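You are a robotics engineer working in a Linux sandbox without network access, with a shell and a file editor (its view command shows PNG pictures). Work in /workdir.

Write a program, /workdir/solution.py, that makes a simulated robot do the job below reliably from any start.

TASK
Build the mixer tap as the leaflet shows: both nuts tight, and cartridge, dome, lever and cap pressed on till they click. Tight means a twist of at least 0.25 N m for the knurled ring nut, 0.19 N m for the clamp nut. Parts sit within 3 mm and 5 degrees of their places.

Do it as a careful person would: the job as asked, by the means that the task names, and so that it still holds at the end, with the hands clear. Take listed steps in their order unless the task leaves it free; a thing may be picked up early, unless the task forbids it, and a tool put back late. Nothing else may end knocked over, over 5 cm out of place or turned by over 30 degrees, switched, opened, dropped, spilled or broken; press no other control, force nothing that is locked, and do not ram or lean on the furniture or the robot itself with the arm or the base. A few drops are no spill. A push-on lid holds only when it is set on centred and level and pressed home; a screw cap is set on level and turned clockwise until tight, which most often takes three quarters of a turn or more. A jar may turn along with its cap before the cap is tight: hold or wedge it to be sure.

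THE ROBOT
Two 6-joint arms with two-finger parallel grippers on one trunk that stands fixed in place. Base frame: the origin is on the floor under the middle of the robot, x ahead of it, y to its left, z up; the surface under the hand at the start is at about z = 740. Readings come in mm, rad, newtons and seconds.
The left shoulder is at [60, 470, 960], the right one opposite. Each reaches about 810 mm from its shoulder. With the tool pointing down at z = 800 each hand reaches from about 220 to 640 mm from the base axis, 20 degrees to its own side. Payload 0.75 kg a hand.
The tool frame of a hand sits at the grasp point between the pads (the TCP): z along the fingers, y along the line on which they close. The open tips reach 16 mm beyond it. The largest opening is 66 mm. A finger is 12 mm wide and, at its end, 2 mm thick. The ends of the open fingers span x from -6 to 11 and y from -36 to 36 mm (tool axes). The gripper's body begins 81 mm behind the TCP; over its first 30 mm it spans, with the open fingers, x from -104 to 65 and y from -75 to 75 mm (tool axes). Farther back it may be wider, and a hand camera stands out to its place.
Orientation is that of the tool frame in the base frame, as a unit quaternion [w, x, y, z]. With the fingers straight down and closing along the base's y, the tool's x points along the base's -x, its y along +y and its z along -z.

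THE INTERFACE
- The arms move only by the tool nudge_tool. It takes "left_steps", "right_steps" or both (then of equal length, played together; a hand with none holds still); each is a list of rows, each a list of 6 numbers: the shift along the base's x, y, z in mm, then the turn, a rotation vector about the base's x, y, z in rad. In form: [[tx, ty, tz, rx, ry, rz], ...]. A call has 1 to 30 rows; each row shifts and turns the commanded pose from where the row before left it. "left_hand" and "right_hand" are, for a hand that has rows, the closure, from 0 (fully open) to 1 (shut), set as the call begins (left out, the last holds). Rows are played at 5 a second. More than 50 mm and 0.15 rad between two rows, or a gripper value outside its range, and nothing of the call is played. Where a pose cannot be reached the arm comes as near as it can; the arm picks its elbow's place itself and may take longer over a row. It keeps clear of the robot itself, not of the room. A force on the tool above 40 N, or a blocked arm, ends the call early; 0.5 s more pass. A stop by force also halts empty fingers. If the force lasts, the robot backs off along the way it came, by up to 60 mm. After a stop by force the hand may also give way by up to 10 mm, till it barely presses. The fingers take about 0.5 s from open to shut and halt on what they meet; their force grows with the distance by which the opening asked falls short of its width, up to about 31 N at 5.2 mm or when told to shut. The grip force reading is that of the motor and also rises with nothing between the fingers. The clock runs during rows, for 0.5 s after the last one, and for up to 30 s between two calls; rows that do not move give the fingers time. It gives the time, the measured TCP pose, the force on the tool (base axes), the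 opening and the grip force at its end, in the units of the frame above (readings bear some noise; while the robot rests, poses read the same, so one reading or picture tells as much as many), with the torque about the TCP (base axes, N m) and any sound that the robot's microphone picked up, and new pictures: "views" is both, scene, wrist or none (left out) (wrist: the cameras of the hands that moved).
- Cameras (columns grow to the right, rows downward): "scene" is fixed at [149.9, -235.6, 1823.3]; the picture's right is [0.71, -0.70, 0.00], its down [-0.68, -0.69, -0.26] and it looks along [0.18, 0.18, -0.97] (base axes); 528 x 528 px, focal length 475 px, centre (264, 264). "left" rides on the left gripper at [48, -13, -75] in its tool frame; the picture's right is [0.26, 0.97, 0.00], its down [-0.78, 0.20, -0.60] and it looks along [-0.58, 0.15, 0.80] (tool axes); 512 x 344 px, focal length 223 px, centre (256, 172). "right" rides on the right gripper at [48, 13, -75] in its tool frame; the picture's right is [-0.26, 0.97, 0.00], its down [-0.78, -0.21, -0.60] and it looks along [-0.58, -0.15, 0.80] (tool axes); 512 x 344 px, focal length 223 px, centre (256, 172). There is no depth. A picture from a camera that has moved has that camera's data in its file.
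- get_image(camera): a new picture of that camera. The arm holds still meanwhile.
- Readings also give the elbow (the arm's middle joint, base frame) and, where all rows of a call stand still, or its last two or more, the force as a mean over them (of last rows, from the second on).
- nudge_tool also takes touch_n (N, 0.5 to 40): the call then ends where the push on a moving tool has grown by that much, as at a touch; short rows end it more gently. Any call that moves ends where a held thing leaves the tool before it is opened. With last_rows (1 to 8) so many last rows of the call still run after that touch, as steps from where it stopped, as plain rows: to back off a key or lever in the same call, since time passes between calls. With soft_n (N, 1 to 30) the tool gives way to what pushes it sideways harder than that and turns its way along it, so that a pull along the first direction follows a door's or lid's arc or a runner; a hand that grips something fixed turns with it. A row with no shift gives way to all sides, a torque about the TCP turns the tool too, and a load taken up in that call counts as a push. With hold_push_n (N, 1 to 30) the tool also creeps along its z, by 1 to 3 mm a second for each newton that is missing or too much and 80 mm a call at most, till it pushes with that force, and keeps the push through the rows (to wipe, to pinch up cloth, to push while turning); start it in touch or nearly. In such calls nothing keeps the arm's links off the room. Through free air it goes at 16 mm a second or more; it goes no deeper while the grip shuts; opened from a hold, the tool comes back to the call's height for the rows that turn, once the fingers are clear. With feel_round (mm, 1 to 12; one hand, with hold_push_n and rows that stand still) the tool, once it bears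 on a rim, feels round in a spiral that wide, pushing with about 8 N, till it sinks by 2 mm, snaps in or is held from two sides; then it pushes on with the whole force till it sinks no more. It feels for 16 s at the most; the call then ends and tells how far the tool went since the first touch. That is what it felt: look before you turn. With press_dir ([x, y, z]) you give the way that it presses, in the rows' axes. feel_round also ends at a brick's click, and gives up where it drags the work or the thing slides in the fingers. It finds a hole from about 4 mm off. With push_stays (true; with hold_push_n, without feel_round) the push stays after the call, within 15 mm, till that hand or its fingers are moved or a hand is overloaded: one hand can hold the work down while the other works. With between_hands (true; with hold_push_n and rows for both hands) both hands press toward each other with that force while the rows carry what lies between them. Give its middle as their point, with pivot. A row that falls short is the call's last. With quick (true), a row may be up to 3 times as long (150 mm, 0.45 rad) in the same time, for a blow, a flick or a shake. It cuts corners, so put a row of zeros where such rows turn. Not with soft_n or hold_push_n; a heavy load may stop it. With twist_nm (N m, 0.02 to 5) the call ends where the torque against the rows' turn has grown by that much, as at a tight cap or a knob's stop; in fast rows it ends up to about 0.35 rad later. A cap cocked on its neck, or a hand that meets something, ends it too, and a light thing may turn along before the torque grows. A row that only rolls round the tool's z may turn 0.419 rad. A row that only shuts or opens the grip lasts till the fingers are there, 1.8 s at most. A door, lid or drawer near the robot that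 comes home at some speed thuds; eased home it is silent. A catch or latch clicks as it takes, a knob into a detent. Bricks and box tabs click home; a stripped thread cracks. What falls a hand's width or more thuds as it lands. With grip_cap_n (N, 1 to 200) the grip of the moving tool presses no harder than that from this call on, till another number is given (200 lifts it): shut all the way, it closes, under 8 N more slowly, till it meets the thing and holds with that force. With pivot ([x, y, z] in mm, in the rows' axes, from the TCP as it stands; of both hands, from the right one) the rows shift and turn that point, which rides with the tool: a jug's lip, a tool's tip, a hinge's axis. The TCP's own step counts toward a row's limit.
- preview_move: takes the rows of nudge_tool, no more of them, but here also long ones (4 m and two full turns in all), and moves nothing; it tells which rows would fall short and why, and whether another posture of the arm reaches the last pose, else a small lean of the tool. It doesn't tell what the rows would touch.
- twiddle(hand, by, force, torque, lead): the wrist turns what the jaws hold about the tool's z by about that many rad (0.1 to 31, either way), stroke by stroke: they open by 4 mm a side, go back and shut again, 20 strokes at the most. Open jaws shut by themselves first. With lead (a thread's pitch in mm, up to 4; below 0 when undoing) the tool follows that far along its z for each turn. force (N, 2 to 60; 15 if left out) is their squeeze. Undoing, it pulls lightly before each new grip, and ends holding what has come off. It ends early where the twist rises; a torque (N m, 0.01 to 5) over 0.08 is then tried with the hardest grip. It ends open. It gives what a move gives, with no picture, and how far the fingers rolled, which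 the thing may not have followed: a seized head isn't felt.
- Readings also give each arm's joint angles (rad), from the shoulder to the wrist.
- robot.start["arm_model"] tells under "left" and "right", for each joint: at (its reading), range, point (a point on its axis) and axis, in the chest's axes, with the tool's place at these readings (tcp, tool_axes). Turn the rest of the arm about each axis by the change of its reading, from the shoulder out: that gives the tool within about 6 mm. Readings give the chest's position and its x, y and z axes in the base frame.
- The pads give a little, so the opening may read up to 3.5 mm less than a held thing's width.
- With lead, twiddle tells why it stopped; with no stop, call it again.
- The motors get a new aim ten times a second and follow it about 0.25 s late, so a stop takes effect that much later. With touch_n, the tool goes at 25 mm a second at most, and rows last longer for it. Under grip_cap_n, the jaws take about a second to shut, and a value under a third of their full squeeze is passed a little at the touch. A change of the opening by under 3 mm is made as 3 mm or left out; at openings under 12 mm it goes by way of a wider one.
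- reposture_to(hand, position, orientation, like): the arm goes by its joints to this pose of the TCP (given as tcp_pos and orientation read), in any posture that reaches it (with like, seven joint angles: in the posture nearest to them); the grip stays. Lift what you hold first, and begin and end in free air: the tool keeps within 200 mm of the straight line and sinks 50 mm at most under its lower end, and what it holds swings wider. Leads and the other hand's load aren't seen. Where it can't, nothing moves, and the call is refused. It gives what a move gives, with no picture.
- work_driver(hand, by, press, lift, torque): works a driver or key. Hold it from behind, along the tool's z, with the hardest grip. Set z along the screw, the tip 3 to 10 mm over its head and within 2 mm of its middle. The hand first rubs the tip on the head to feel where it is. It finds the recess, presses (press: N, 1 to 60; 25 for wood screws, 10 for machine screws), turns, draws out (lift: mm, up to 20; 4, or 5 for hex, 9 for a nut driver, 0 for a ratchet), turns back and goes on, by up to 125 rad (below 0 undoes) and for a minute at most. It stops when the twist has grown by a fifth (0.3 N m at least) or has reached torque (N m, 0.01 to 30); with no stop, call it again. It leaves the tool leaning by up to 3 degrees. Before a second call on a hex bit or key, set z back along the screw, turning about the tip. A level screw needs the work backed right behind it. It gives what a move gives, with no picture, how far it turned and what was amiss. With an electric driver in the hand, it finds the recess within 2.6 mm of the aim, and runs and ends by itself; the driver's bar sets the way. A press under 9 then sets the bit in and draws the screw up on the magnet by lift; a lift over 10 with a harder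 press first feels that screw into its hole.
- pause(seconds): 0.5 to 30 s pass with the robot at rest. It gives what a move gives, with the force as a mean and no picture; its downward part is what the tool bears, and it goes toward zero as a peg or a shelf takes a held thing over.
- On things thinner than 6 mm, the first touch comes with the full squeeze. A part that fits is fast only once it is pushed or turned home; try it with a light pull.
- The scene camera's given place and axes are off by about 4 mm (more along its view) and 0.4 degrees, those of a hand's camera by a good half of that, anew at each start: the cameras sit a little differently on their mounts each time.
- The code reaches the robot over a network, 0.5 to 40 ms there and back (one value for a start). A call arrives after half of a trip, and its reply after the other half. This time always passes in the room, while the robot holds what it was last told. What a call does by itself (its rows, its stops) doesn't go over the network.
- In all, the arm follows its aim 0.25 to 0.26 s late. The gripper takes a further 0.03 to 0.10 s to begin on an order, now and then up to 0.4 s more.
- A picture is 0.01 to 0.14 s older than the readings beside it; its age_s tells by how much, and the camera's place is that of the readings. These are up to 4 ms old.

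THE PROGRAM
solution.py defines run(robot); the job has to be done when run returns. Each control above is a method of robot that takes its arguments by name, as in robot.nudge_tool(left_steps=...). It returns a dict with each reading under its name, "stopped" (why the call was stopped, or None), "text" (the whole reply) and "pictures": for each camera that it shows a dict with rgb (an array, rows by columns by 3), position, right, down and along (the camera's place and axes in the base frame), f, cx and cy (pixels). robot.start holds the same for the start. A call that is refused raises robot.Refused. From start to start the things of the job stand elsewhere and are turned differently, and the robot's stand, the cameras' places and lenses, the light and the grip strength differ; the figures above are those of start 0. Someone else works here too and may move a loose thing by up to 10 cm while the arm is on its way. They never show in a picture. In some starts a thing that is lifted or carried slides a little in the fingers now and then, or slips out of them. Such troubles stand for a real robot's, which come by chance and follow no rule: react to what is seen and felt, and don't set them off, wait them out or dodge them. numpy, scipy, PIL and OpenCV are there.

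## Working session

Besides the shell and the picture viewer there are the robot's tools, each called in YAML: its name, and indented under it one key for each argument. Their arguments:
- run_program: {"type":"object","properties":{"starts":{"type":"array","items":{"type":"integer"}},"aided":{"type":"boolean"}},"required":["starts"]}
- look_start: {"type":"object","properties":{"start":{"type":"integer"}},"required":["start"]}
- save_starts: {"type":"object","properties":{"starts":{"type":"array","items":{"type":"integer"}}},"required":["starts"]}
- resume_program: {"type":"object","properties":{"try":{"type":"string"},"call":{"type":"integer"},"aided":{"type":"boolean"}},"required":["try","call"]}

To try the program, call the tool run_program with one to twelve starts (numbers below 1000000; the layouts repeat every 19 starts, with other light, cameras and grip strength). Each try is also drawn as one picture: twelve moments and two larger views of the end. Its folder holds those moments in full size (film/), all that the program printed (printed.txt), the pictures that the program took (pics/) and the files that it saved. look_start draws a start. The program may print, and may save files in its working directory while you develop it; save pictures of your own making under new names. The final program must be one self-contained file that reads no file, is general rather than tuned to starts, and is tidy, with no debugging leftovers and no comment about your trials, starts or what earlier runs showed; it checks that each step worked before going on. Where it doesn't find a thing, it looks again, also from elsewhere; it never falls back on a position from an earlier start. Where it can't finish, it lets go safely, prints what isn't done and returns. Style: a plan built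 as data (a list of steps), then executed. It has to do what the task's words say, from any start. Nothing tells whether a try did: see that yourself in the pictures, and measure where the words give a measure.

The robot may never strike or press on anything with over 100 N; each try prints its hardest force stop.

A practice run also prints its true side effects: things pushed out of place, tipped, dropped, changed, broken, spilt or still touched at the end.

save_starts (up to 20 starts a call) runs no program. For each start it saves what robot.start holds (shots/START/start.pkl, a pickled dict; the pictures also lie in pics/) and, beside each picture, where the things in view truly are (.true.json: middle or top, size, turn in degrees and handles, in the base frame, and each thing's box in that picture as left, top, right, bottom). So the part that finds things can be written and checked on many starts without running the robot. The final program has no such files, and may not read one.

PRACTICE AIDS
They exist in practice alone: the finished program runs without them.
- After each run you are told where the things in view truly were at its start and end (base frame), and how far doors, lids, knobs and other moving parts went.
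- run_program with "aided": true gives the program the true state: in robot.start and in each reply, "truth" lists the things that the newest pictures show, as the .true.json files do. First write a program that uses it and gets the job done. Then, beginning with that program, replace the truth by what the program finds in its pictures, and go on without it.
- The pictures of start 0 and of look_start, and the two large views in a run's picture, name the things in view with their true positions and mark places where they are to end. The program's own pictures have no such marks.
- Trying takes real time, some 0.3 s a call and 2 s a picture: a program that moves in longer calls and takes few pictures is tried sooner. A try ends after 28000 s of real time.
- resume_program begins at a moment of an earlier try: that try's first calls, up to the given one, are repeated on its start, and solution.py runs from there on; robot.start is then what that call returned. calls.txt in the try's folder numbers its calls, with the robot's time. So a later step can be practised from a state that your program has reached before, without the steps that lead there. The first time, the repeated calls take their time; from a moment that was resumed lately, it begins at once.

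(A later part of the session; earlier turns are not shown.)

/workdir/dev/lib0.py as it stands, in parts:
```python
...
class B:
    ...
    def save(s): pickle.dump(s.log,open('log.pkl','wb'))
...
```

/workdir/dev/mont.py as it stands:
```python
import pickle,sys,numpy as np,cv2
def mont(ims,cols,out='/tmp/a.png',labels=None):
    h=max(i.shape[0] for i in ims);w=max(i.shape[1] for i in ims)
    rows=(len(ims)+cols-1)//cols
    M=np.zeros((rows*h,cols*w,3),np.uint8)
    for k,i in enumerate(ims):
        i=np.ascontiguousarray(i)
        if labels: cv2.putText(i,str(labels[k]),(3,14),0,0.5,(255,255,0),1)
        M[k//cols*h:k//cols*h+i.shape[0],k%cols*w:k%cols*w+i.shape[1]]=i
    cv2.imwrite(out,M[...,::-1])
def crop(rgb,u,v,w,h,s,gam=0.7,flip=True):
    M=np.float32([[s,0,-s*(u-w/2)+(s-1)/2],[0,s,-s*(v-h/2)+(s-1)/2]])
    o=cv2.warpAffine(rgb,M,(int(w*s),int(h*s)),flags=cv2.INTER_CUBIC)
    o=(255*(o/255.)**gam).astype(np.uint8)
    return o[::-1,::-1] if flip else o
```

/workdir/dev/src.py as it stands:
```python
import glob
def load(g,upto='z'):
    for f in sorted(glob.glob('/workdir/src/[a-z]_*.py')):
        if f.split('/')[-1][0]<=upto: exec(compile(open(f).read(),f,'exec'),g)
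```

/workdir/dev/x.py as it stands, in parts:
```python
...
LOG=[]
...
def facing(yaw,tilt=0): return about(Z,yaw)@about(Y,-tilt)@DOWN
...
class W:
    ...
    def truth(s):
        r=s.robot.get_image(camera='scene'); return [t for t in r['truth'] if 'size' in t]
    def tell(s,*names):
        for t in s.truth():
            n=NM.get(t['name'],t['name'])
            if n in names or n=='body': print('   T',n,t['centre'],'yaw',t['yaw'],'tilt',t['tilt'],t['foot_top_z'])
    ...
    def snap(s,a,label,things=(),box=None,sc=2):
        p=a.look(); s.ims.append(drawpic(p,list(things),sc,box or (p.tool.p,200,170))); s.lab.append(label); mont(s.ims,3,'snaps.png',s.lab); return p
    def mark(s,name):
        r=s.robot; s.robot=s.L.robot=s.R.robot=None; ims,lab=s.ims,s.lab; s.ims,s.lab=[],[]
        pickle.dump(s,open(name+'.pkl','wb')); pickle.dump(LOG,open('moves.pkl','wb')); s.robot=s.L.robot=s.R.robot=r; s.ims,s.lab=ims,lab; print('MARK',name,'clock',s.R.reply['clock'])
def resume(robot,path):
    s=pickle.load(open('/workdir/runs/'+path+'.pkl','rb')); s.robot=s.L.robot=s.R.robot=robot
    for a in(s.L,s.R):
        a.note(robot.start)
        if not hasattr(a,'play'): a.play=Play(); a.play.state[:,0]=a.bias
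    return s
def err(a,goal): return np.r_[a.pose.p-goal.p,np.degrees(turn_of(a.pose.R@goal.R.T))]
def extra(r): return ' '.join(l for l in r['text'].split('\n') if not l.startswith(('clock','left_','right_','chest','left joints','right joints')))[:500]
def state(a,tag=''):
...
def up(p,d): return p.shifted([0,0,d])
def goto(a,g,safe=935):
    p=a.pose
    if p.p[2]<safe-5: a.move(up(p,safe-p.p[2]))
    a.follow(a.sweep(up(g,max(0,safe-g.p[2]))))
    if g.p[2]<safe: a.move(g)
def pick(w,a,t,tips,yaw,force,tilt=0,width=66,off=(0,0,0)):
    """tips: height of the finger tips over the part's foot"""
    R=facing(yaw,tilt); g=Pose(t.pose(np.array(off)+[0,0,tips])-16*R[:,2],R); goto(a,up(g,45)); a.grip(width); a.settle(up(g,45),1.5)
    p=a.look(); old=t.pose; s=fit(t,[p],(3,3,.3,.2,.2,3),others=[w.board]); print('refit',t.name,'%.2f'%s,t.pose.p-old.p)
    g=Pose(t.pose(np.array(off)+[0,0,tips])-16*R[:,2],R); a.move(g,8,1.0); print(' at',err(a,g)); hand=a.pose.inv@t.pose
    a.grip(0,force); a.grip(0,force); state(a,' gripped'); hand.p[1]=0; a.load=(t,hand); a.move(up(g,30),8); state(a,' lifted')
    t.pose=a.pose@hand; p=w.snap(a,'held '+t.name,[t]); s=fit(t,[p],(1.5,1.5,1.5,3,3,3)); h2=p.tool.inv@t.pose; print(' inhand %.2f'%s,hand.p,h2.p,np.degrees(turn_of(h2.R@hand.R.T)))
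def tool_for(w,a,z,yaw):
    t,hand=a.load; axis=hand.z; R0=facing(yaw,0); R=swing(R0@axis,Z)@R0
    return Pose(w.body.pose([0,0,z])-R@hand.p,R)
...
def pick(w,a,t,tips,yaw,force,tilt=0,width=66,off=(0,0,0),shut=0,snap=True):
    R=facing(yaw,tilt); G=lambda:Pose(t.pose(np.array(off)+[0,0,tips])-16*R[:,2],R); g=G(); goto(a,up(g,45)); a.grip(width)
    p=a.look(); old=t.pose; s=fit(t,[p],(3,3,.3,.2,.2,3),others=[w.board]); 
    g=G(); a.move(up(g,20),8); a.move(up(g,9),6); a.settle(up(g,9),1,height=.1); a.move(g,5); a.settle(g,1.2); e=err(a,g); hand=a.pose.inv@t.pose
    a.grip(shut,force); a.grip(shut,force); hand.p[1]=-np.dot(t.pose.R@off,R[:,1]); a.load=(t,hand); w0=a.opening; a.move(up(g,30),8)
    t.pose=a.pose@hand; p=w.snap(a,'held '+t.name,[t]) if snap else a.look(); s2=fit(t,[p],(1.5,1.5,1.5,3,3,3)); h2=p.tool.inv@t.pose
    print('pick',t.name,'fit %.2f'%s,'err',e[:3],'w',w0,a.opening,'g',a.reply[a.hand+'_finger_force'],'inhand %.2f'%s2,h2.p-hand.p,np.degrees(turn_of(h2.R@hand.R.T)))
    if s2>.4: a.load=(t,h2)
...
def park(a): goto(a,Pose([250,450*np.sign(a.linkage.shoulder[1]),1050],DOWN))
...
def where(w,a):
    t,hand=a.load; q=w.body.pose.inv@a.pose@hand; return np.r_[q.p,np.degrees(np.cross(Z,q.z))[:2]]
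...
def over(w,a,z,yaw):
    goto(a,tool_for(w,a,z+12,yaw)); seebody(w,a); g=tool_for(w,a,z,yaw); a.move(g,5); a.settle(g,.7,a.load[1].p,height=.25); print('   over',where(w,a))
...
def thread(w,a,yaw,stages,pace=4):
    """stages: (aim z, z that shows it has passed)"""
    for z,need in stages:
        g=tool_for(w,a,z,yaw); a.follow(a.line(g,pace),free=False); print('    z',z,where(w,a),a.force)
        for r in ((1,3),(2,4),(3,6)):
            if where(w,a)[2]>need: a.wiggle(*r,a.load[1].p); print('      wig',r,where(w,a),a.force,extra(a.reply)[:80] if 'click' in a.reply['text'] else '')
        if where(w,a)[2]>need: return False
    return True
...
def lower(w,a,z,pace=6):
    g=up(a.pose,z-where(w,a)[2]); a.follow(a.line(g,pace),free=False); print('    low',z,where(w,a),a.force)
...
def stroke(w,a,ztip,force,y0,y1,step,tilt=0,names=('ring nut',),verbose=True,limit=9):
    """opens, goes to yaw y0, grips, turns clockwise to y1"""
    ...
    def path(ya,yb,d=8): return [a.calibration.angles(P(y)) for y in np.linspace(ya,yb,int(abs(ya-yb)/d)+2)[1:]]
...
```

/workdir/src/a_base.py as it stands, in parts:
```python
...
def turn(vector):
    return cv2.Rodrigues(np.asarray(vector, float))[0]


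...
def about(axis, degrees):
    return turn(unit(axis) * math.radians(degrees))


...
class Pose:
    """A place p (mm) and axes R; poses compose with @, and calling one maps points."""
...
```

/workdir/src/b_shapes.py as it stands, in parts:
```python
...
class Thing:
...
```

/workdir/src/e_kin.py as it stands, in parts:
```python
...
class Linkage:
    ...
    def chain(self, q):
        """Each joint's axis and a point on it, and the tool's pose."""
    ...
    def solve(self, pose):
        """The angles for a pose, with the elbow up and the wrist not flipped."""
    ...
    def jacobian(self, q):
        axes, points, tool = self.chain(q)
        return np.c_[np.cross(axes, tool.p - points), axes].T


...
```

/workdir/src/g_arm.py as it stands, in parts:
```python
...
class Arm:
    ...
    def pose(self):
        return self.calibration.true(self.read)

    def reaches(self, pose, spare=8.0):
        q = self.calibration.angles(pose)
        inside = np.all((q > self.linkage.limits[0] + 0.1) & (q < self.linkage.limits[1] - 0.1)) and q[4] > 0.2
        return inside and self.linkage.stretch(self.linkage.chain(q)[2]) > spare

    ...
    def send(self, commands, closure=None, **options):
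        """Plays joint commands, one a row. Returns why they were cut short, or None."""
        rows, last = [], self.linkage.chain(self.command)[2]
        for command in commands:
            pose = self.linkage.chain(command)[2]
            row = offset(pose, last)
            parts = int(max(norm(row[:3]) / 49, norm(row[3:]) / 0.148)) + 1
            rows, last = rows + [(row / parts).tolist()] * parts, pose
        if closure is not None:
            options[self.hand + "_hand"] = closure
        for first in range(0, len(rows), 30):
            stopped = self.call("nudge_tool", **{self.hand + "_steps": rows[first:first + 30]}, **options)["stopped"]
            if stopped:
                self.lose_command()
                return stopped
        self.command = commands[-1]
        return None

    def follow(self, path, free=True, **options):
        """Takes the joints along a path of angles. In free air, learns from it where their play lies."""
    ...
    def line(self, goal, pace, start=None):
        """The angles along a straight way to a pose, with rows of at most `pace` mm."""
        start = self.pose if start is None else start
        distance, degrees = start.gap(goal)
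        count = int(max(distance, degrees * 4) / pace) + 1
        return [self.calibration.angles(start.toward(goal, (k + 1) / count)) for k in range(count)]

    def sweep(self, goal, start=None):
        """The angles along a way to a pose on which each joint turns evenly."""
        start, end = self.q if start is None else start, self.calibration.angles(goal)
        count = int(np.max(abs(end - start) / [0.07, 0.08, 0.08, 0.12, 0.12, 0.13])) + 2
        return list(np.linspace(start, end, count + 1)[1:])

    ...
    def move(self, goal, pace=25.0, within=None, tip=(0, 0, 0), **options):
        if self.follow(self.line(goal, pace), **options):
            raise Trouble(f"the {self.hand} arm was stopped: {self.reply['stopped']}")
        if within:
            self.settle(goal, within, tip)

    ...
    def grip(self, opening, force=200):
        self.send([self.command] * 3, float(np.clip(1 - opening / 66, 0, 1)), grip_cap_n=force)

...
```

resume_program:
  try: "019_start12"
  call: 412
  aided: true

```text
start 12: the program ran to its end; ended at 692 s after 56 calls; force stops 0; side effects: none; picture: runs/020_start12/film.png
truly, at the start (base frame, mm): base seal middle [366.0, 26.0, 765.0], turned -90.0 degrees; base ring middle [466.0, 26.0, 762.0], turned -90.0 degrees; slide ring middle [366.0, 111.0, 766.0], turned -90.0 degrees; swivel spout middle [478.0, -300.0, 787.0], turned 0.0 degrees; slide ring middle [466.0, 111.0, 766.0], turned -90.0 degrees; limiter ring middle [322.0, -157.0, 760.0], turned 12.0 degrees; knurled ring nut middle [381.0, 223.0, 762.0], turned 35.0 degrees; tap cartridge middle [324.0, -92.0, 773.0], turned 84.0 degrees; clamp nut middle [499.0, 184.0, 766.0], turned 157.0 degrees; dome cover middle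 [411.0, -289.0, 772.0], turned -90.0 degrees; mixer lever middle [348.0, -333.0, 769.0], turned 0.0 degrees; lever cap middle [411.0, -369.0, 761.0], turned -90.0 degrees; tap body middle [441.0, -99.0, 820.0], turned -90.0 degrees; tap parts board middle [416.0, -99.0, 760.0], turned -90.0 degrees; leaflet middle [670.0, -122.0, 873.0], turned -84.0 degrees; fudge box middle [446.0, -512.0, 749.0], turned -3.0 degrees
truly, at the end (base frame, mm): base seal middle [488.0, -69.0, 772.0], turned -46.0 degrees; base ring middle [487.0, -69.0, 781.0], turned -105.0 degrees; slide ring middle [487.0, -69.0, 790.0], turned -81.0 degrees; swivel spout middle [402.0, -66.0, 825.0], turned -92.0 degrees; slide ring middle [488.0, -69.0, 853.0], turned -170.0 degrees; limiter ring middle [367.0, -127.0, 760.0], turned 12.0 degrees; knurled ring nut middle [488.0, -69.0, 863.0], turned 79.0 degrees; tap cartridge middle [265.0, -78.0, 774.0], turned 167.0 degrees; dome cover middle [457.0, -260.0, 772.0], turned -90.0 degrees; mixer lever middle [393.0, -304.0, 769.0], turned 0.0 degrees; lever cap middle [456.0, -340.0, 761.0], turned -90.0 degrees; tap body middle [488.0, -69.0, 820.0], turned -90.0 degrees; tap parts board middle [463.0, -69.0, 760.0], turned -90.0 degrees; leaflet middle [678.0, -123.0, 873.0], turned -86.0 degrees; cup divider middle [443.0, 534.0, 806.0], turned -90.0 degrees; glass peg middle [601.0, 517.0, 815.0], turned -90.0 degrees
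clock: 613.3
left_tcp_pos: [254.2, 453.1, 1065.6]
left_orientation: [0.027, 0.04, 0.999, 0.021]
left_wrist_force: [0.1, -0.2, -1.1]
left_torque: [0.0, 0.01, -0.02]
left_gripper_width: 65.7
left_finger_force: 0.1
left_joint angles: [0.136, -0.578, 0.0, 2.079, -0.049, 1.593, 0.052]
left_elbow: [-52.9, 486.0, 1243.9]
right_tcp_pos: [446.1, -104.6, 874.0]
right_orientation: [0.043, 0.763, 0.644, -0.024]
right_wrist_force: [-11.4, -10.8, 0.6]
right_torque: [-0.04, -0.08, 0.13]
right_gripper_width: 54.6
right_finger_force: 10.3
right_joint angles: [0.789, 0.757, 0.0, 1.03, -0.082, 1.41, 2.543]
right_elbow: [236.0, -293.2, 1136.9]
right joints allow a turn about the tool's z of: [0.349, -5.585]
chest position: [-0.1, -0.2, 960.1]
chest axes: [[1.0, 0.0, 0.0001], [0.0, 1.0, 0.0001], [-0.0001, -0.0001, 1.0]]
stops so far: 3, the hardest at 59 N
stroke err [ 0.32 -0.52 -1.03] w 54.6 g 9.7 M [0.18, -0.15, 0.02]
   155:0.15/1.6 140:0.29/2.6 125:0.16/1.9 110:0.30/2.3 95:0.28/2.2 80:-0.02/0.0 stops so far: 3, the hardest at 59 N stopped in row 3 (right hand): the held thing left the tool; the commanded pose is now the measured one 65:0.03/0.0 stops so far: 3, the hardest at 59 N stopped in row 4 (right hand): the held thing left the tool; the commanded pose is now the measured one 50:-0.01/0.0 stops so far: 3, the hardest at 59 N stopped in row 4 (right hand): the held thing left the tool; the commanded pose is now the measured one 35:0.04/0.2 20:0.10/0.6 5:0.07/0.3 -10:0.09/0.1 -25:0.06/-0.0 -40:0.04/0.1 -55:0.01/0.0 -70:0.05/0.1 -85:0.13/0.6 -100:0.10/1.0 F [-16.9 -10.8   0.9]
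   T ring nut [456.0, -79.0, 863.0] yaw 79.0 tilt 0 [857.0, 869.0]
   T body [456.0, -79.0, 820.0] yaw -90.0 tilt 0 [756.0, 884.0]
MARK m13_0 clock 654.0
stroke err [ 22.23 -24.83   8.42] w 0.0 g 12.1 M [-0.01, -0.07, 0.01]
   155:0.04/1.4 140:0.07/1.5 125:-0.02/1.4 110:-0.03/1.5 95:0.00/1.3 80:-0.01/0.7 65:0.04/1.0 50:0.00/0.5 35:-0.07/0.3 20:0.02/0.3 5:0.01/0.1 -10:0.07/0.3 -25:0.04/-0.2 -40:0.00/-0.4 -55:0.05/0.1 -70:0.02/0.2 -85:0.01/-0.1 -100:0.01/0.0 F [-9.4 -9.9 -0.3]
   T ring nut [488.0, -69.0, 863.0] yaw 79.0 tilt 0 [857.0, 869.0]
   T body [488.0, -69.0, 820.0] yaw -90.0 tilt 0 [756.0, 884.0]
MARK m13_1 clock 691.0
```

```bash
cd /workdir; cat > solution.py <<'EOF'
import sys; sys.path.insert(0,'/workdir/dev')
from x import *
def run(robot):
    w=resume(robot,'019_start12/m12_2'); a=w.R; L=w.L; T=w.T
    stroke(w,a,107,200,100,95,5)
    c=a.command
    st=a.send([c+np.r_[0,0,0,0,0,np.radians(6)*(i+1)] for i in range(14)],twist_nm=0.25); print(st,np.degrees(a.q[5]-c[5]),a.reply['right_torque'],a.force); w.tell('ring nut'); w.mark('m13')
    for k in range(14):
        c=a.command+np.r_[0,0,0,0,0,np.radians(2)]; a.send([c]*4); r=a.reply
        print('q5 %.1f lead %.2f'%(np.degrees(a.q[5]),np.degrees(a.command[5]-a.q[5])),r['right_torque'],r.get('right_mean torque'),a.force,a.opening,extra(r)[36:])
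        if k%4==1: w.tell('ring nut')
    print(r['text'][-500:])
    a.grip(66); a.move(up(a.pose,50))
EOF
```

```text
(no output)
```

resume_program:
  try: "019_start12"
  call: 412
  aided: true

```text
start 12: the program ran to its end; ended at 653 s after 34 calls; force stops 0; side effects: none; picture: runs/021_start12/film.png
truly, at the start (base frame, mm): base seal middle [366.0, 26.0, 765.0], turned -90.0 degrees; base ring middle [466.0, 26.0, 762.0], turned -90.0 degrees; slide ring middle [366.0, 111.0, 766.0], turned -90.0 degrees; swivel spout middle [478.0, -300.0, 787.0], turned 0.0 degrees; slide ring middle [466.0, 111.0, 766.0], turned -90.0 degrees; limiter ring middle [322.0, -157.0, 760.0], turned 12.0 degrees; knurled ring nut middle [381.0, 223.0, 762.0], turned 35.0 degrees; tap cartridge middle [324.0, -92.0, 773.0], turned 84.0 degrees; clamp nut middle [499.0, 184.0, 766.0], turned 157.0 degrees; dome cover middle [411.0, -289.0, 772.0], turned -90.0 degrees; mixer lever middle [348.0, -333.0, 769.0], turned 0.0 degrees; lever cap middle [411.0, -369.0, 761.0], turned -90.0 degrees; tap body middle [441.0, -99.0, 820.0], turned -90.0 degrees; tap parts board middle [416.0, -99.0, 760.0], turned -90.0 degrees; leaflet middle [670.0, -122.0, 873.0], turned -84.0 degrees; fudge box middle [446.0, -512.0, 749.0], turned -3.0 degrees
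truly, at the end (base frame, mm): base seal middle [441.0, -99.0, 772.0], turned -45.0 degrees; base ring middle [441.0, -99.0, 781.0], turned -105.0 degrees; slide ring middle [441.0, -99.0, 790.0], turned -81.0 degrees; swivel spout middle [355.0, -96.0, 825.0], turned -92.0 degrees; slide ring middle [442.0, -99.0, 853.0], turned -170.0 degrees; limiter ring middle [322.0, -157.0, 760.0], turned 12.0 degrees; knurled ring nut middle [441.0, -99.0, 863.0], turned 67.0 degrees; tap cartridge middle [265.0, -78.0, 774.0], turned 166.0 degrees; clamp nut middle [499.0, 184.0, 766.0], turned 157.0 degrees; dome cover middle [411.0, -289.0, 772.0], turned -90.0 degrees; mixer lever middle [348.0, -333.0, 769.0], turned 0.0 degrees; lever cap middle [411.0, -369.0, 761.0], turned -90.0 degrees; tap body middle [441.0, -99.0, 820.0], turned -90.0 degrees; tap parts board middle [416.0, -99.0, 760.0], turned -90.0 degrees; leaflet middle [670.0, -122.0, 873.0], turned -84.0 degrees; cup divider middle [443.0, 534.0, 806.0], turned -90.0 degrees
stroke err [1.21 0.44 0.92] w 54.3 g 33.3 M [0.05, -0.15, -0.02]
   95:0.09/1.0 F [1.8 1.8 4.8]
   T ring nut [441.0, -99.0, 863.0] yaw 110.0 tilt 0 [857.0, 869.0]
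   T body [441.0, -99.0, 820.0] yaw -90.0 tilt 0 [756.0, 884.0]
stopped in row 7 (right hand): the torque grew by the amount asked; the commanded pose is now the measured one 30.787559774640204 [0.07, -0.38, -0.34] [-8.  -6.4 -2.1]
   T ring nut [441.0, -99.0, 863.0] yaw 78.0 tilt 0 [857.0, 869.0]
   T body [441.0, -99.0, 820.0] yaw -90.0 tilt 0 [756.0, 884.0]
MARK m13 clock 631.7
q5 -18.9 lead 2.25 [-0.27, 0.25, -0.04] None [9.  8.8 4.7] 54.0 
q5 -18.6 lead 4.02 [0.41, 0.16, 0.33] None [-1.5 -3.3 -1.3] 54.0 
   T ring nut [441.0, -99.0, 863.0] yaw 78.0 tilt 0 [857.0, 869.0]
   T body [441.0, -99.0, 820.0] yaw -90.0 tilt 0 [756.0, 884.0]
q5 -18.2 lead 5.55 [-0.18, 0.28, 0.52] None [5.5 4.2 1.8] 54.0 
q5 -16.4 lead 5.76 [-0.15, 0.28, 0.64] None [4.7 4.6 1.4] 54.0 
q5 -14.9 lead 6.32 [-0.15, 0.21, 0.64] None [4.9 4.  1.7] 54.0 
q5 -13.4 lead 6.78 [-0.14, 0.29, 0.71] None [3.9 1.8 0.8] 54.0 
   T ring nut [441.0, -99.0, 863.0] yaw 73.0 tilt 0 [857.0, 869.0]
   T body [441.0, -99.0, 820.0] yaw -90.0 tilt 0 [756.0, 884.0]
q5 -11.9 lead 7.24 [-0.14, 0.29, 0.79] None [3.4 2.6 0.6] 54.0 
q5 -10.3 lead 7.64 [-0.02, 0.2, 0.85] None [ 1.8 -0.3  0.6] 54.0 
q5 -8.5 lead 7.91 [0.08, 0.14, 0.92] None [ 1.1 -0.1 -0.4] 54.0 
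q5 -6.6 lead 7.93 [0.21, -0.07, 1.01] None [ 1.5 -2.1 -1.6] 54.3 
   T ring nut [441.0, -99.0, 863.0] yaw 67.0 tilt 0 [857.0, 869.0]
   T body [441.0, -99.0, 820.0] yaw -90.0 tilt 0 [756.0, 884.0]
q5 -4.5 lead 7.83 [0.2, -0.1, 0.94] None [-4.6 -5.7 -0.8] 54.3 
q5 -1.8 lead 7.22 [0.27, -0.05, 0.85] None [-5.  -6.7  0.9] 54.6 
q5 0.5 lead 6.90 [-0.36, 0.16, 0.82] None [2.3 0.  3. ] 54.6 
q5 3.3 lead 6.09 [0.24, 0.12, 0.76] None [-4.1 -4.7  5.8] 54.3 
   T ring nut [441.0, -99.0, 863.0] yaw 67.0 tilt 0 [857.0, 869.0]
   T body [441.0, -99.0, 820.0] yaw -90.0 tilt 0 [756.0, 884.0]
.36, 0.932, -0.038]
right_wrist_force: [-4.1, -4.7, 5.8]
right_mean force: [-3.13, -4.88, 4.18]
right_torque: [0.24, 0.12, 0.76]
right_gripper_width: 54.3
right_finger_force: 32.7
right_joint angles: [0.782, 0.74, 0.0, 1.051, -0.063, 1.401, 0.056]
right_elbow: [235.0, -295.9, 1142.0]
right joints allow a turn about the tool's z of: [2.793, -3.142]
chest position: [-0.3, -0.3, 960.1]
chest axes: [[1.0, 0.0, 0.0003], [0.0, 1.0, 0.0002], [-0.0003, -0.0002, 1.0]]
stops so far: 3, the hardest at 59 N
```

```bash
cd /workdir
cat > solution.py <<'EOF'
import sys; sys.path.insert(0,'/workdir/dev')
from x import *
def run(robot):
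    w=resume(robot,'021_start12/m13'); a=w.R; L=w.L; T=w.T
    a.grip(66); a.load=None; a.move(up(a.pose,60)); w.tell('cartridge','spout')
    def P(d): return Pose(w.body.pose(about(Z,d)@[-130,0,76+16]),facing(d))
    a.grip(36); goto(a,P(0))
    for d in range(4,52,4):
        a.follow(a.line(P(d),5),free=False); print(d,a.force,err(a,P(d))[:3])
    a.move(up(a.pose,60)); w.tell('cartridge','spout','ring nut')
    t=[t for t in w.truth() if t['name']=='tap cartridge'][0]; print(t)
    c=T['cartridge']=Thing('cartridge',SHAPES['cartridge'],Pose([*t['centre'][:2],740]))
    pick(w,a,c,40,45,200); over(w,a,136,45); w.mark('m14')
    print(thread(w,a,45,((120,124.5),(105,110)))); w.snap(a,'in'); w.mark('m15')
    for z in (100,96,92,88,84,80,76):
        lower(w,a,z,2); print(extra(a.reply)[36:])
        if 'click' in a.reply['text']: break
    w.tell('cartridge'); w.snap(a,'in'); w.mark('m16')
EOF
grep -n "631.7" runs/021_start12/calls.txt
```

```text
425:425 631.7 s nudge_tool
426:426 631.7 s get_image
```

resume_program:
  try: "021_start12"
  call: 425
  aided: true

```text
start 12: the program ran to its end; ended at 722 s after 56 calls; force stops 0; side effects: mt cartridge is still touched; picture: runs/022_start12/film.png
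truly, at the start (base frame, mm): base seal middle [366.0, 26.0, 765.0], turned -90.0 degrees; base ring middle [466.0, 26.0, 762.0], turned -90.0 degrees; slide ring middle [366.0, 111.0, 766.0], turned -90.0 degrees; swivel spout middle [478.0, -300.0, 787.0], turned 0.0 degrees; slide ring middle [466.0, 111.0, 766.0], turned -90.0 degrees; limiter ring middle [322.0, -157.0, 760.0], turned 12.0 degrees; knurled ring nut middle [381.0, 223.0, 762.0], turned 35.0 degrees; tap cartridge middle [324.0, -92.0, 773.0], turned 84.0 degrees; clamp nut middle [499.0, 184.0, 766.0], turned 157.0 degrees; dome cover middle [411.0, -289.0, 772.0], turned -90.0 degrees; mixer lever middle [348.0, -333.0, 769.0], turned 0.0 degrees; lever cap middle [411.0, -369.0, 761.0], turned -90.0 degrees; tap body middle [441.0, -99.0, 820.0], turned -90.0 degrees; tap parts board middle [416.0, -99.0, 760.0], turned -90.0 degrees; leaflet middle [670.0, -122.0, 873.0], turned -84.0 degrees; fudge box middle [446.0, -512.0, 749.0], turned -3.0 degrees
truly, at the end (base frame, mm): base seal middle [438.0, -102.0, 772.0], turned -41.0 degrees; base ring middle [438.0, -102.0, 781.0], turned -100.0 degrees; slide ring middle [438.0, -102.0, 790.0], turned -72.0 degrees; swivel spout middle [377.0, -163.0, 825.0], turned -45.0 degrees; slide ring middle [438.0, -102.0, 853.0], turned -123.0 degrees; limiter ring middle [322.0, -157.0, 760.0], turned 12.0 degrees; knurled ring nut middle [438.0, -102.0, 863.0], turned 114.0 degrees; tap cartridge middle [438.0, -102.0, 888.0], turned 167.0 degrees; clamp nut middle [499.0, 184.0, 766.0], turned 157.0 degrees; dome cover middle [411.0, -289.0, 772.0], turned -90.0 degrees; mixer lever middle [348.0, -333.0, 769.0], turned 0.0 degrees; lever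 cap middle [411.0, -369.0, 761.0], turned -90.0 degrees; tap body middle [438.0, -102.0, 820.0], turned -86.0 degrees; tap parts board middle [416.0, -99.0, 760.0], turned -90.0 degrees; leaflet middle [670.0, -122.0, 873.0], turned -84.0 degrees; cup divider middle [443.0, 534.0, 806.0], turned -90.0 degrees
   T spout [355.0, -97.0, 825.0] yaw -92.0 tilt 0 [794.0, 855.0]
   T cartridge [265.0, -78.0, 774.0] yaw 166.0 tilt 0 [740.0, 809.0]
   T body [441.0, -99.0, 820.0] yaw -90.0 tilt 0 [756.0, 884.0]
4 [ 8.9 16.3 -5.4] [-3.85  5.15  3.9 ]
8 [ 8.2 15.5 -1.8] [-7.    7.5   7.11]
12 [ 3.9 14.3  2.6] [-7.66 13.39  7.19]
16 [ 2.4 14.   7.3] [-8.75 15.9   5.67]
20 [ 3.2 14.6 -2. ] [-11.77  15.01   8.78]
24 [-0.2 13.1  7.2] [-13.19  17.83   5.49]
28 [-1.5  7.5  0.5] [-12.51   9.02  -1.85]
32 [ 2.8 10.5 -4. ] [-9.97  7.18  4.28]
36 [-7.5 -2.   2.1] [-7.81  8.22  1.44]
40 [3.2 4.2 0.6] [-0.58  1.73 -0.23]
44 [-0.1  2.3 -0.6] [-2.16  2.98 -1.4 ]
48 [ 0.3  1.7 -0.4] [-1.33  2.02 -1.58]
   T spout [377.0, -163.0, 825.0] yaw -45.0 tilt 0 [794.0, 855.0]
   T ring nut [438.0, -102.0, 863.0] yaw 114.0 tilt 0 [857.0, 869.0]
   T cartridge [265.0, -78.0, 774.0] yaw 166.0 tilt 0 [740.0, 809.0]
   T body [438.0, -102.0, 820.0] yaw -86.0 tilt 0 [756.0, 884.0]
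{'name': 'tap cartridge', 'centre': [265.0, -78.0, 774.0], 'size': [35.0, 35.0, 69.0], 'yaw': 166.0, 'tilt': 0, 'foot_top_z': [740.0, 809.0]}
pick cartridge fit 0.43 err [ 1.02 -0.29  0.24] w 22.5 22.5 g 32.8 inhand 0.57 [-0.84 -0.58  0.65] [ 0.32 -0.72  0.24]
body 0.55 [ 438.43 -102.33  756.29] 4.256720977015904
   over [ -0.28   0.5  135.65  -0.05   1.03]
MARK m14 clock 688.8
    z 120 [ -0.38   0.15 125.09   0.16   0.38] [12.3 12.7  3.8]
      wig (1, 3) [ -0.44   0.14 125.19   0.12   0.13] [7.2 7.8 0.8] 
      wig (2, 4) [ -1.69  -0.8  125.87  -0.02   0.21] [ 1.   0.7 -2.1] 
      wig (3, 6) [ -1.84   0.59 126.38   0.56   0.26] [-1.2 -3.3 -2.7] 
False
MARK m15 clock 702.2
    low 100 [ -0.54  -1.51 107.74   0.46  -0.61] [ 7.   6.3 15.6]

    low 96 [  0.17  -1.09 107.67   1.05  -1.38] [ 5.6  4.9 17.5]

    low 92 [  1.07  -0.36 107.2    1.96  -2.42] [ 3.7  3.  19.3]

    low 88 [  2.55   0.95 102.02   2.76  -3.5 ] [ 2.6  2.3 18. ]

    low 84 [ 3.79  2.28 97.17  3.6  -4.32] [ 3.5  1.6 15.6]
dest at 59 N
    low 80 [ 5.14  3.35 97.    4.53 -5.47] [ 0.9  0.2 21.9]

    low 76 [ 6.7   4.4  97.37  5.46 -6.62] [-0.4 -1.7 25.4]

   T cartridge [438.0, -102.0, 888.0] yaw 167.0 tilt 1 [853.0, 923.0]
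   T body [438.0, -102.0, 820.0] yaw -86.0 tilt 0 [756.0, 884.0]
MARK m16 clock 721.8
```

```bash
cd /workdir
python3 - <<'EOF'
import re
s=open('src/g_arm.py').read()
s=s.replace("""        self.command = commands[-1]
        return None
""","""        self.command = commands[-1]
        LOG2.append((self.hand, self.command, self.q, self.reply, len(rows), closure))
        return None
""")
open('src/g_arm.py','w').write(s)
s=open('dev/x.py').read()
s=s.replace("LOG=[]\n","LOG=[]\nclass L2(list):\n    def append(s,e): list.append(s,e[:3]+({k:v for k,v in e[3].items() if k not in('pictures','truth')},)+e[4:])\nLOG2=L2()\n")
s=s.replace("pickle.dump(LOG,open('moves.pkl','wb'));","pickle.dump(LOG,open('moves.pkl','wb')); pickle.dump(list(LOG2),open('sends.pkl','wb'));")
s=s.replace("('clock','left_','right_','chest','left joints','right joints')","('clock','left_','right_','chest','left joints','right joints','stops so far')")
open('dev/x.py','w').write(s)
EOF
cat > solution.py <<'EOF'
import sys; sys.path.insert(0,'/workdir/dev')
from x import *
def run(robot):
    w=resume(robot,'022_start12/m14'); a=w.R; L=w.L; T=w.T
    rng=np.random.default_rng(1)
    a.move(up(a.pose,60))
    for arm,sg in((a,-1),(L,1)):
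        for k in range(14):
            while 1:
                g=Pose([rng.uniform(230,520),sg*rng.uniform(0,450),rng.uniform(950,1050)],facing(rng.uniform(-90,90),rng.uniform(-15,25)))
                if arm.reaches(g): break
            arm.follow(arm.sweep(g))
            for j in range(3): arm.follow([arm.q+np.radians(rng.uniform(-1.5,1.5,6))])
        if arm is a: park(a)
    park(L)
    over(w,a,136,45)
    for z in (126,122,118,114,110,106,102,98,94,90,86,82):
        a.follow(a.line(tool_for(w,a,z,45),2,tool_for(w,a,z+4,45)),free=False); print(z,where(w,a),a.force,extra(a.reply))
    print(a.reply.keys())
    w.tell('cartridge'); w.mark('m16')
EOF
grep -n "688.8" runs/022_start12/calls.txt
```

```text
467:467 688.8 s nudge_tool
```

resume_program:
  try: "022_start12"
  call: 467
  aided: true

```text
start 12: the program ran to its end; ended at 898 s after 138 calls; force stops 0; side effects: mt cartridge is still touched; picture: runs/023_start12/film.png
truly, at the start (base frame, mm): base seal middle [366.0, 26.0, 765.0], turned -90.0 degrees; base ring middle [466.0, 26.0, 762.0], turned -90.0 degrees; slide ring middle [366.0, 111.0, 766.0], turned -90.0 degrees; swivel spout middle [478.0, -300.0, 787.0], turned 0.0 degrees; slide ring middle [466.0, 111.0, 766.0], turned -90.0 degrees; limiter ring middle [322.0, -157.0, 760.0], turned 12.0 degrees; knurled ring nut middle [381.0, 223.0, 762.0], turned 35.0 degrees; tap cartridge middle [324.0, -92.0, 773.0], turned 84.0 degrees; clamp nut middle [499.0, 184.0, 766.0], turned 157.0 degrees; dome cover middle [411.0, -289.0, 772.0], turned -90.0 degrees; mixer lever middle [348.0, -333.0, 769.0], turned 0.0 degrees; lever cap middle [411.0, -369.0, 761.0], turned -90.0 degrees; tap body middle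 [441.0, -99.0, 820.0], turned -90.0 degrees; tap parts board middle [416.0, -99.0, 760.0], turned -90.0 degrees; leaflet middle [670.0, -122.0, 873.0], turned -84.0 degrees; fudge box middle [446.0, -512.0, 749.0], turned -3.0 degrees
truly, at the end (base frame, mm): base seal middle [438.0, -102.0, 772.0], turned -41.0 degrees; base ring middle [438.0, -102.0, 781.0], turned -100.0 degrees; slide ring middle [438.0, -102.0, 790.0], turned -72.0 degrees; swivel spout middle [377.0, -163.0, 825.0], turned -45.0 degrees; slide ring middle [438.0, -102.0, 853.0], turned -123.0 degrees; limiter ring middle [322.0, -157.0, 760.0], turned 12.0 degrees; knurled ring nut middle [438.0, -102.0, 863.0], turned 114.0 degrees; tap cartridge middle [438.0, -102.0, 888.0], turned 167.0 degrees; clamp nut middle [499.0, 184.0, 766.0], turned 157.0 degrees; dome cover middle [411.0, -289.0, 772.0], turned -90.0 degrees; mixer lever middle [348.0, -333.0, 769.0], turned 0.0 degrees; lever cap middle [411.0, -369.0, 761.0], turned -90.0 degrees; tap body middle [438.0, -102.0, 820.0], turned -86.0 degrees; tap parts board middle [416.0, -99.0, 760.0], turned -90.0 degrees; leaflet middle [670.0, -122.0, 873.0], turned -84.0 degrees; cup divider middle [443.0, 534.0, 806.0], turned -90.0 degrees
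body 0.57 [ 438.29 -102.59  756.32] 4.240799818596054
   over [  0.33  -0.09 133.44   0.15   0.8 ]
126 [  0.2   -0.59 126.84   0.15   0.8 ] [13.2 12.6  0.7] 
122 [  0.98   0.37 124.06   0.28   0.37] [13.2 13.2  2. ] 
118 [  0.68  -0.16 116.04   0.21   0.22] [5.7 7.3 4.1] 
114 [  1.09  -0.24 115.15   0.24   0.11] [2.  2.1 2.8] 
110 [  0.37  -0.08 111.34   0.2    0.23] [2.7 2.4 3.1] 
106 [  0.8    0.16 108.94   0.24   0.12] [2.7 3.5 3.9] 
102 [  0.77   0.2  105.66   0.34   0.15] [2.7 3.4 5.7] 
98 [  0.98   0.11 102.27   0.41  -0.07] [-6.5 -6.8  3.7] 
94 [  1.08   0.05 101.71   0.62  -0.37] [-7.8 -7.   6.9] 
90 [  1.4    0.28 101.11   0.65  -0.48] [ 4.3  4.5 16. ] 
86 [ 1.57  0.67 97.54  0.83 -0.3 ] [ 2.9  1.  15.5] heard: snap
82 [ 2.08  1.21 97.41  1.19 -0.68] [ 2.3  2.7 18.8] 
dict_keys(['stopped', 'text', 'clock', 'left_tcp_pos', 'left_orientation', 'left_wrist_force', 'left_torque', 'left_gripper_width', 'left_finger_force', 'left_joint angles', 'left_elbow', 'right_tcp_pos', 'right_orientation', 'right_wrist_force', 'right_torque', 'right_gripper_width', 'right_finger_force', 'right_joint angles', 'right_elbow', "right joints allow a turn about the tool's z of", 'chest position', 'chest axes', 'stops so far', 'truth', 'pictures'])
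   T cartridge [438.0, -102.0, 888.0] yaw 167.0 tilt 0 [853.0, 923.0]
   T body [438.0, -102.0, 820.0] yaw -86.0 tilt 0 [756.0, 884.0]
MARK m16 clock 897.5
```

```bash
cd /workdir; export OMP_NUM_THREADS=1 OPENBLAS_NUM_THREADS=1; cat dev/plot.py; cat > dev/k3.py <<'EOF'
import sys; sys.path.insert(0,'/workdir/dev')
from x import *
run=sys.argv[1]
w=pickle.load(open(f'/workdir/runs/{run}/{sys.argv[2]}.pkl','rb')); S=pickle.load(open(f'/workdir/runs/{run}/sends.pkl','rb'))
for h in HANDS:
    lk=w.arms[h].linkage; D=[]
    for hand,c,q,r,n,cl in S:
        if hand!=h: continue
        tau=lk.jacobian(q).T@np.r_[np.array(r[h+'_wrist_force'])/1000,r[h+'_torque']]
        ax,pts,tool=lk.chain(q)
        # gravity levers
        g1=[np.cross(ax[j],p-pts[j])[2] for j,p in ((1,pts[2]),(1,pts[4]),(1,tool.p),(2,pts[4]),(2,tool.p),(3,tool.p),(4,tool.p))]
        D.append(np.r_[np.degrees(c-q),tau,np.degrees(q),g1,[ax[j]@np.cross(tool.R[:,0],Z) for j in range(6)]])
    D=np.array(D)
    if len(D)<10: continue
    np.save(f'/tmp/{h}.npy',D)
    print(h,len(D))
    for j in range(6):
        A=np.c_[D[:,6+j],np.ones(len(D))]; x=np.linalg.lstsq(A,D[:,j],rcond=None)[0]; res=D[:,j]-A@x
        print(j,'deg/Nm %.3f K %.1f bias %.2f'%(x[0],57.3/x[0],x[1]),'res %.3f'%res.std(),'lead sd %.2f'%D[:,j].std(),'tau sd %.2f'%D[:,6+j].std())
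EOF
python3 dev/k3.py 023_start12 m16
```

```text
import numpy as np,cv2
def plot(series,w=760,h=200,title='',xy=False):
    im=np.full((h,w,3),255,np.uint8); S=[np.asarray(s,float) for s in series]
    if not xy: S=[np.c_[np.arange(len(s)),s] for s in S]
    A=np.concatenate(S); lo,hi=A.min(0),A.max(0); hi=np.maximum(hi,lo+1e-6)
    f=lambda s:np.c_[5+(s[:,0]-lo[0])/(hi[0]-lo[0])*(w-10),h-5-(s[:,1]-lo[1])/(hi[1]-lo[1])*(h-10)].astype(np.int32)
    cv2.polylines(im,[f(np.array([[lo[0],0],[hi[0],0]]))],0,(200,200,200))
    for s,c in zip(S,((220,0,0),(0,0,220),(0,150,0),(0,0,0))):
        cv2.polylines(im,[f(s)],0,c)
        for p in f(s): cv2.circle(im,tuple(p),2,c,-1)
    cv2.putText(im,'%s [%.2f..%.2f] x[%.2f..%.2f]'%(title,lo[1],hi[1],lo[0],hi[0]),(5,14),0,.45,(0,0,0)); return im
left 57
0 deg/Nm 0.124 K 462.1 bias -0.25 res 0.476 lead sd 0.48 tau sd 0.33
1 deg/Nm -0.422 K -135.7 bias 0.28 res 0.727 lead sd 0.87 tau sd 1.11
2 deg/Nm -0.108 K -530.0 bias 2.28 res 0.704 lead sd 0.74 tau sd 2.24
3 deg/Nm -0.037 K -1565.8 bias 0.58 res 0.891 lead sd 0.89 tau sd 0.17
4 deg/Nm -0.064 K -892.4 bias -2.83 res 0.726 lead sd 0.73 tau sd 1.47
5 deg/Nm 1.407 K 40.7 bias -1.00 res 0.812 lead sd 0.81 tau sd 0.04
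right 79
0 deg/Nm -0.000 K -235601.9 bias -0.19 res 0.380 lead sd 0.38 tau sd 0.35
1 deg/Nm -0.253 K -226.6 bias -0.44 res 0.849 lead sd 1.00 tau sd 2.11
2 deg/Nm -0.104 K -553.0 bias 0.93 res 0.731 lead sd 0.78 tau sd 2.57
3 deg/Nm -0.220 K -260.4 bias 0.26 res 0.655 lead sd 0.66 tau sd 0.19
4 deg/Nm 0.045 K 1269.3 bias -1.00 res 0.849 lead sd 0.85 tau sd 1.70
5 deg/Nm -2.319 K -24.7 bias 1.91 res 0.434 lead sd 0.44 tau sd 0.03
```

```bash
cd /workdir; export OMP_NUM_THREADS=1 OPENBLAS_NUM_THREADS=1; cat > dev/k4.py <<'EOF'
import sys; sys.path.insert(0,'/workdir/dev')
from x import *
from scipy.optimize import least_squares
run=sys.argv[1]
w=pickle.load(open(f'/workdir/runs/{run}/{sys.argv[2]}.pkl','rb')); M=pickle.load(open(f'/workdir/runs/{run}/moves.pkl','rb'));S=pickle.load(open(f'/workdir/runs/{run}/sends.pkl','rb'))
for h in HANDS:
    lk=w.arms[h].linkage; E=[m for m in M if m[0]==h]
    C=[lk.chain(m[1])[2] for m in E]; Q=np.array([m[2] for m in E]); way=np.array([m[3] for m in E]); went=np.array([m[4] for m in E])
    def lev(q):
        ax,pts,tool=lk.chain(q)
        return np.array([[ax[j]@np.cross(p-pts[j],-Z)/1000*(j<=k) for j in range(6)] for k,p in ((1,pts[2]),(2,pts[4]),(4,tool.p))]+[[ax[j]@np.cross(tool.R[:,0],-Z)*.05 for j in range(6)]])
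    G=np.array([lev(q) for q in Q])
    def leads(x): return np.degrees(np.array([lk.solve(Pose(c.p+x[:3],c.R@turn(np.radians(x[3:6])))) for c in C])-Q)
    def res(x,full=False):
        Ld=leads(x); out=[]; co=[]
        for j in range(6):
            A=np.c_[way[:,j],G[:,:,j]][went[:,j]]; b=Ld[went[:,j],j]
            k=np.linalg.solve(A.T@A+1e-4*np.eye(A.shape[1]),A.T@b); out.append(b-A@k); co.append(k)
        return (out,co) if full else np.concatenate(out)
    r=least_squares(res,np.zeros(6),diff_step=None,x_scale=[1,1,1,.2,.2,.2]); print(h,len(E),'offset',r.x)
    for j,(o,c) in enumerate(zip(*res(r.x,True))): print(' ',j,len(o),'res %.3f'%o.std(),'max %.2f'%abs(o).max(),c)
    # force readings against leads
    D=[]
    for hand,c,q,rp,n,cl in S:
        if hand!=h: continue
        cp=lk.chain(c)[2]; ld=np.degrees(lk.solve(Pose(cp.p+r.x[:3],cp.R@turn(np.radians(r.x[3:6]))))-q)
        ax,pts,tool=lk.chain(q); J=lk.jacobian(q); F=np.array(rp[h+'_wrist_force']); Mo=np.array(rp[h+'_torque'])
        g=lev(q); co=res(r.x,True)[1] if not D else co
        ld=ld-np.array([g[:,j]@co[j][1:] for j in range(6)])
        D.append(np.r_[ld,J[:3].T@F/1000,np.cross(ax,pts[4]-pts)@F/1000,J[3:].T@Mo])
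    D=np.array(D)[:56]; np.save(f'/tmp/{h}.npy',D)
    print(np.corrcoef(D.T)[:6,6:].round(2))
EOF
python3 dev/k4.py 023_start12 m16
```

```text
left 57 offset [ 1.58 -0.89 17.88  1.02 -0.3   0.13]
  0 47 res 0.136 max 0.38 [0.11 0.   0.   0.   0.  ]
  1 51 res 0.163 max 0.38 [ 0.63 -2.64  1.08 -1.79  2.46]
  2 49 res 0.250 max 0.65 [ 0.45  0.   -2.41  0.46 -3.63]
  3 49 res 0.125 max 0.34 [ 0.1   0.    0.   -3.25 -1.32]
  4 53 res 0.211 max 0.63 [ 0.21  0.    0.   -2.01  4.52]
  5 51 res 0.176 max 0.42 [ 0.17  0.    0.    0.   12.59]
[[-0.12  0.17  0.13 -0.33  0.08   nan -0.32  0.06  0.17   nan   nan -0.07  0.36  0.05  0.05 -0.32  0.05 -0.18]
 [ 0.38 -0.3   0.47  0.06  0.72   nan  0.06 -0.96  0.03   nan   nan  0.02  0.09  0.23  0.23 -0.04  0.23 -0.07]
 [-0.25 -0.65 -0.78  0.32 -0.58   nan -0.08  0.03 -0.86   nan   nan -0.02  0.   -0.02 -0.02  0.15 -0.01  0.16]
 [-0.04  0.23  0.25 -0.04  0.11   nan -0.01  0.08  0.37   nan   nan -0.03 -0.09  0.03  0.03 -0.45  0.02 -0.13]
 [ 0.06  0.39  0.17 -0.14  0.05   nan  0.05  0.27  0.28   nan   nan -0.07 -0.32 -0.66 -0.66  0.12 -0.66 -0.01]
 [-0.23 -0.03 -0.07 -0.21 -0.13   nan -0.32  0.11  0.03   nan   nan  0.03  0.4   0.17  0.17 -0.31  0.17 -0.26]]
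right 66 offset [ 1.32  1.5  11.09  0.39 -1.13 -2.05]
  0 54 res 0.149 max 0.32 [0.1 0.  0.  0.  0. ]
  1 58 res 0.203 max 0.48 [ 0.69 -0.25 -3.05  0.7  -2.5 ]
  2 54 res 0.250 max 0.59 [ 0.43  0.    0.13 -1.54  2.81]
  3 49 res 0.112 max 0.27 [ 0.15  0.    0.   -1.48 -2.37]
  4 50 res 0.180 max 0.53 [ 0.19  0.    0.   -0.13 -4.8 ]
  5 53 res 0.193 max 0.51 [  0.14   0.     0.     0.   -25.88]
[[-0.18  0.02 -0.15 -0.14 -0.14   nan -0.22  0.16 -0.13   nan   nan  0.13  0.19  0.09  0.09  0.09  0.08 -0.14]
 [-0.36 -0.24  0.56 -0.13  0.74   nan -0.16 -0.94  0.17   nan   nan  0.09  0.04 -0.21 -0.21  0.01 -0.2  -0.01]
 [ 0.25 -0.62 -0.84 -0.22 -0.72   nan  0.03  0.33 -0.84   nan   nan -0.08 -0.06  0.12  0.12 -0.07  0.11  0.02]
 [ 0.18 -0.24 -0.07 -0.19 -0.02   nan  0.06 -0.15 -0.13   nan   nan -0.11  0.14  0.09  0.09 -0.72  0.09 -0.03]
 [-0.08  0.02  0.2  -0.02  0.19   nan -0.07 -0.19  0.16   nan   nan  0.27  0.22 -0.73 -0.73  0.14 -0.72  0.01]
 [ 0.01  0.08  0.02  0.09  0.01   nan  0.08  0.05  0.03   nan   nan  0.02  0.28  0.08  0.08  0.11  0.07 -0.39]]
numpy/lib/_function_base_impl.py:3065: RuntimeWarning: invalid value encountered in divide
  c /= stddev[:, None]
numpy/lib/_function_base_impl.py:3066: RuntimeWarning: invalid value encountered in divide
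  c /= stddev[None, :]
```

```bash
cd /workdir; export OMP_NUM_THREADS=1 OPENBLAS_NUM_THREADS=1; cat > dev/k5.py <<'EOF'
import sys; sys.path.insert(0,'/workdir/dev')
from x import *
from scipy.optimize import least_squares
run=sys.argv[1]
w=pickle.load(open(f'/workdir/runs/{run}/{sys.argv[2]}.pkl','rb'));S=pickle.load(open(f'/workdir/runs/{run}/sends.pkl','rb'))
for h in HANDS:
    lk=w.arms[h].linkage; E=[m for m in S if m[0]==h][:57]
    C=[lk.chain(m[1])[2] for m in E]; Q=np.array([m[2] for m in E])
    def lev(q):
        ax,pts,tool=lk.chain(q)
        return np.array([[ax[j]@np.cross(p-pts[j],-Z)/1000*(j<=k) for j in range(6)] for k,p in ((1,pts[2]),(2,pts[4]),(4,tool.p))]+[[ax[j]@np.cross(tool.R[:,0],-Z)*.05 for j in range(6)]])
    G=np.array([lev(q) for q in Q]); T=[]
    for m in E:
        q=m[2]; ax,pts,tool=lk.chain(q); J=lk.jacobian(q); F=np.array(m[3][h+'_wrist_force']); Mo=np.array(m[3][h+'_torque'])
        T.append([J[:3].T@F/1000,np.cross(ax,pts[4]-pts)@F/1000,J[3:].T@Mo])
    T=np.array(T)
    def leads(x): return np.degrees(np.array([lk.solve(Pose(c.p+x[:3],c.R@turn(np.radians(x[3:6])))) for c in C])-Q)
    def res(x,full=False):
        Ld=leads(x); out=[]; co=[]
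        for j in range(6):
            A=np.c_[T[:,:,j],G[:,:,j]]; b=Ld[:,j]
            k=np.linalg.solve(A.T@A+1e-4*np.eye(A.shape[1]),A.T@b); out.append(b-A@k); co.append(k)
        return (out,co) if full else np.concatenate(out)
    r=least_squares(res,np.zeros(6),x_scale=[1,1,1,.2,.2,.2]); print(h,len(E),'offset',r.x)
    for j,(o,c) in enumerate(zip(*res(r.x,True))): print(' ',j,len(o),'res %.3f'%o.std(),'max %.2f'%abs(o).max(),c)
    for m in E[:12]: print(m[3][h+'_wrist_force'],m[3][h+'_torque'],m[3].get(h+'_mean force'))
EOF
python3 dev/k5.py 023_start12 m16
```

```text
left 57 offset [ 1.53 -0.76 17.86  1.01 -0.31  0.15]
  0 57 res 0.155 max 0.36 [ 0.16 -0.42  0.87  0.    0.    0.    0.  ]
  1 57 res 0.144 max 0.36 [ 0.04 -0.44 -0.25 -2.8   1.41 -1.58  4.54]
  2 57 res 0.213 max 0.51 [-0.   -0.43 -0.5   0.   -3.95  2.11 -4.  ]
  3 57 res 0.141 max 0.33 [-0.1   0.   -0.9   0.    0.   -3.56 -1.02]
  4 57 res 0.207 max 0.65 [ 0.01  0.   -0.73  0.    0.   -3.17  4.46]
  5 57 res 0.227 max 0.58 [ 0.   -0.   -2.    0.    0.    0.   19.39]
[-2.5, 4.5, 0.9] [0.23, 0.13, 0.02] None
[0.6, -1.6, -5.4] [-0.23, -0.02, -0.03] None
[-3.0, 7.9, -0.4] [0.21, 0.15, 0.06] None
[-3.7, 8.7, -0.6] [0.26, 0.15, 0.06] None
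[7.3, -2.1, 0.9] [-0.02, -0.25, -0.02] None
[7.3, -2.2, 3.1] [0.18, 0.23, 0.0] None
[0.7, 0.0, 2.9] [-0.15, -0.23, -0.05] None
[7.4, -2.6, 0.3] [0.0, -0.3, -0.03] None
[-0.3, -0.3, 3.7] [0.15, 0.17, -0.08] None
[-5.7, 2.7, -4.0] [-0.19, -0.21, 0.08] None
[-4.5, 3.7, -1.9] [0.19, 0.21, -0.09] None
[-4.8, 4.6, -1.8] [0.08, 0.27, 0.01] None
right 57 offset [ 1.31  1.41 11.09  0.38 -1.13 -2.01]
  0 57 res 0.172 max 0.41 [-0.02 -0.11  0.46  0.    0.    0.    0.  ]
  1 57 res 0.181 max 0.63 [-0.05 -0.45 -0.58 -0.43 -2.85  1.37 -1.79]
  2 57 res 0.228 max 0.69 [-0.08 -0.27 -0.26  0.    1.6  -2.78  2.53]
  3 57 res 0.128 max 0.31 [-0.09  0.   -1.73  0.    0.   -1.74 -2.99]
  4 57 res 0.183 max 0.54 [ 0.01  0.   -0.74  0.    0.   -0.77 -4.57]
  5 57 res 0.213 max 0.54 [  0.     0.    -3.05   0.     0.     0.   -20.15]
[0.3, 0.6, 1.6] [0.18, -0.09, 0.05] None
[8.1, 1.9, 1.6] [0.02, 0.31, -0.05] None
[-0.3, 0.4, 3.0] [-0.1, 0.26, 0.02] None
[8.6, 2.4, 0.1] [0.04, 0.21, -0.06] None
[0.3, 0.6, -3.0] [-0.09, 0.17, 0.03] None
[-12.8, -1.6, -5.0] [0.09, -0.29, 0.06] None
[-7.8, -1.5, -2.2] [0.1, -0.19, 0.01] None
[-12.4, -2.8, -2.7] [-0.06, 0.27, -0.03] None
[-2.6, -1.6, 0.3] [0.11, -0.25, 0.05] None
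[8.5, 2.4, 1.1] [-0.14, 0.26, 0.04] None
[8.4, 2.5, 0.4] [-0.01, 0.29, 0.05] None
[-1.3, -0.6, 1.0] [-0.02, 0.28, 0.04] None
```

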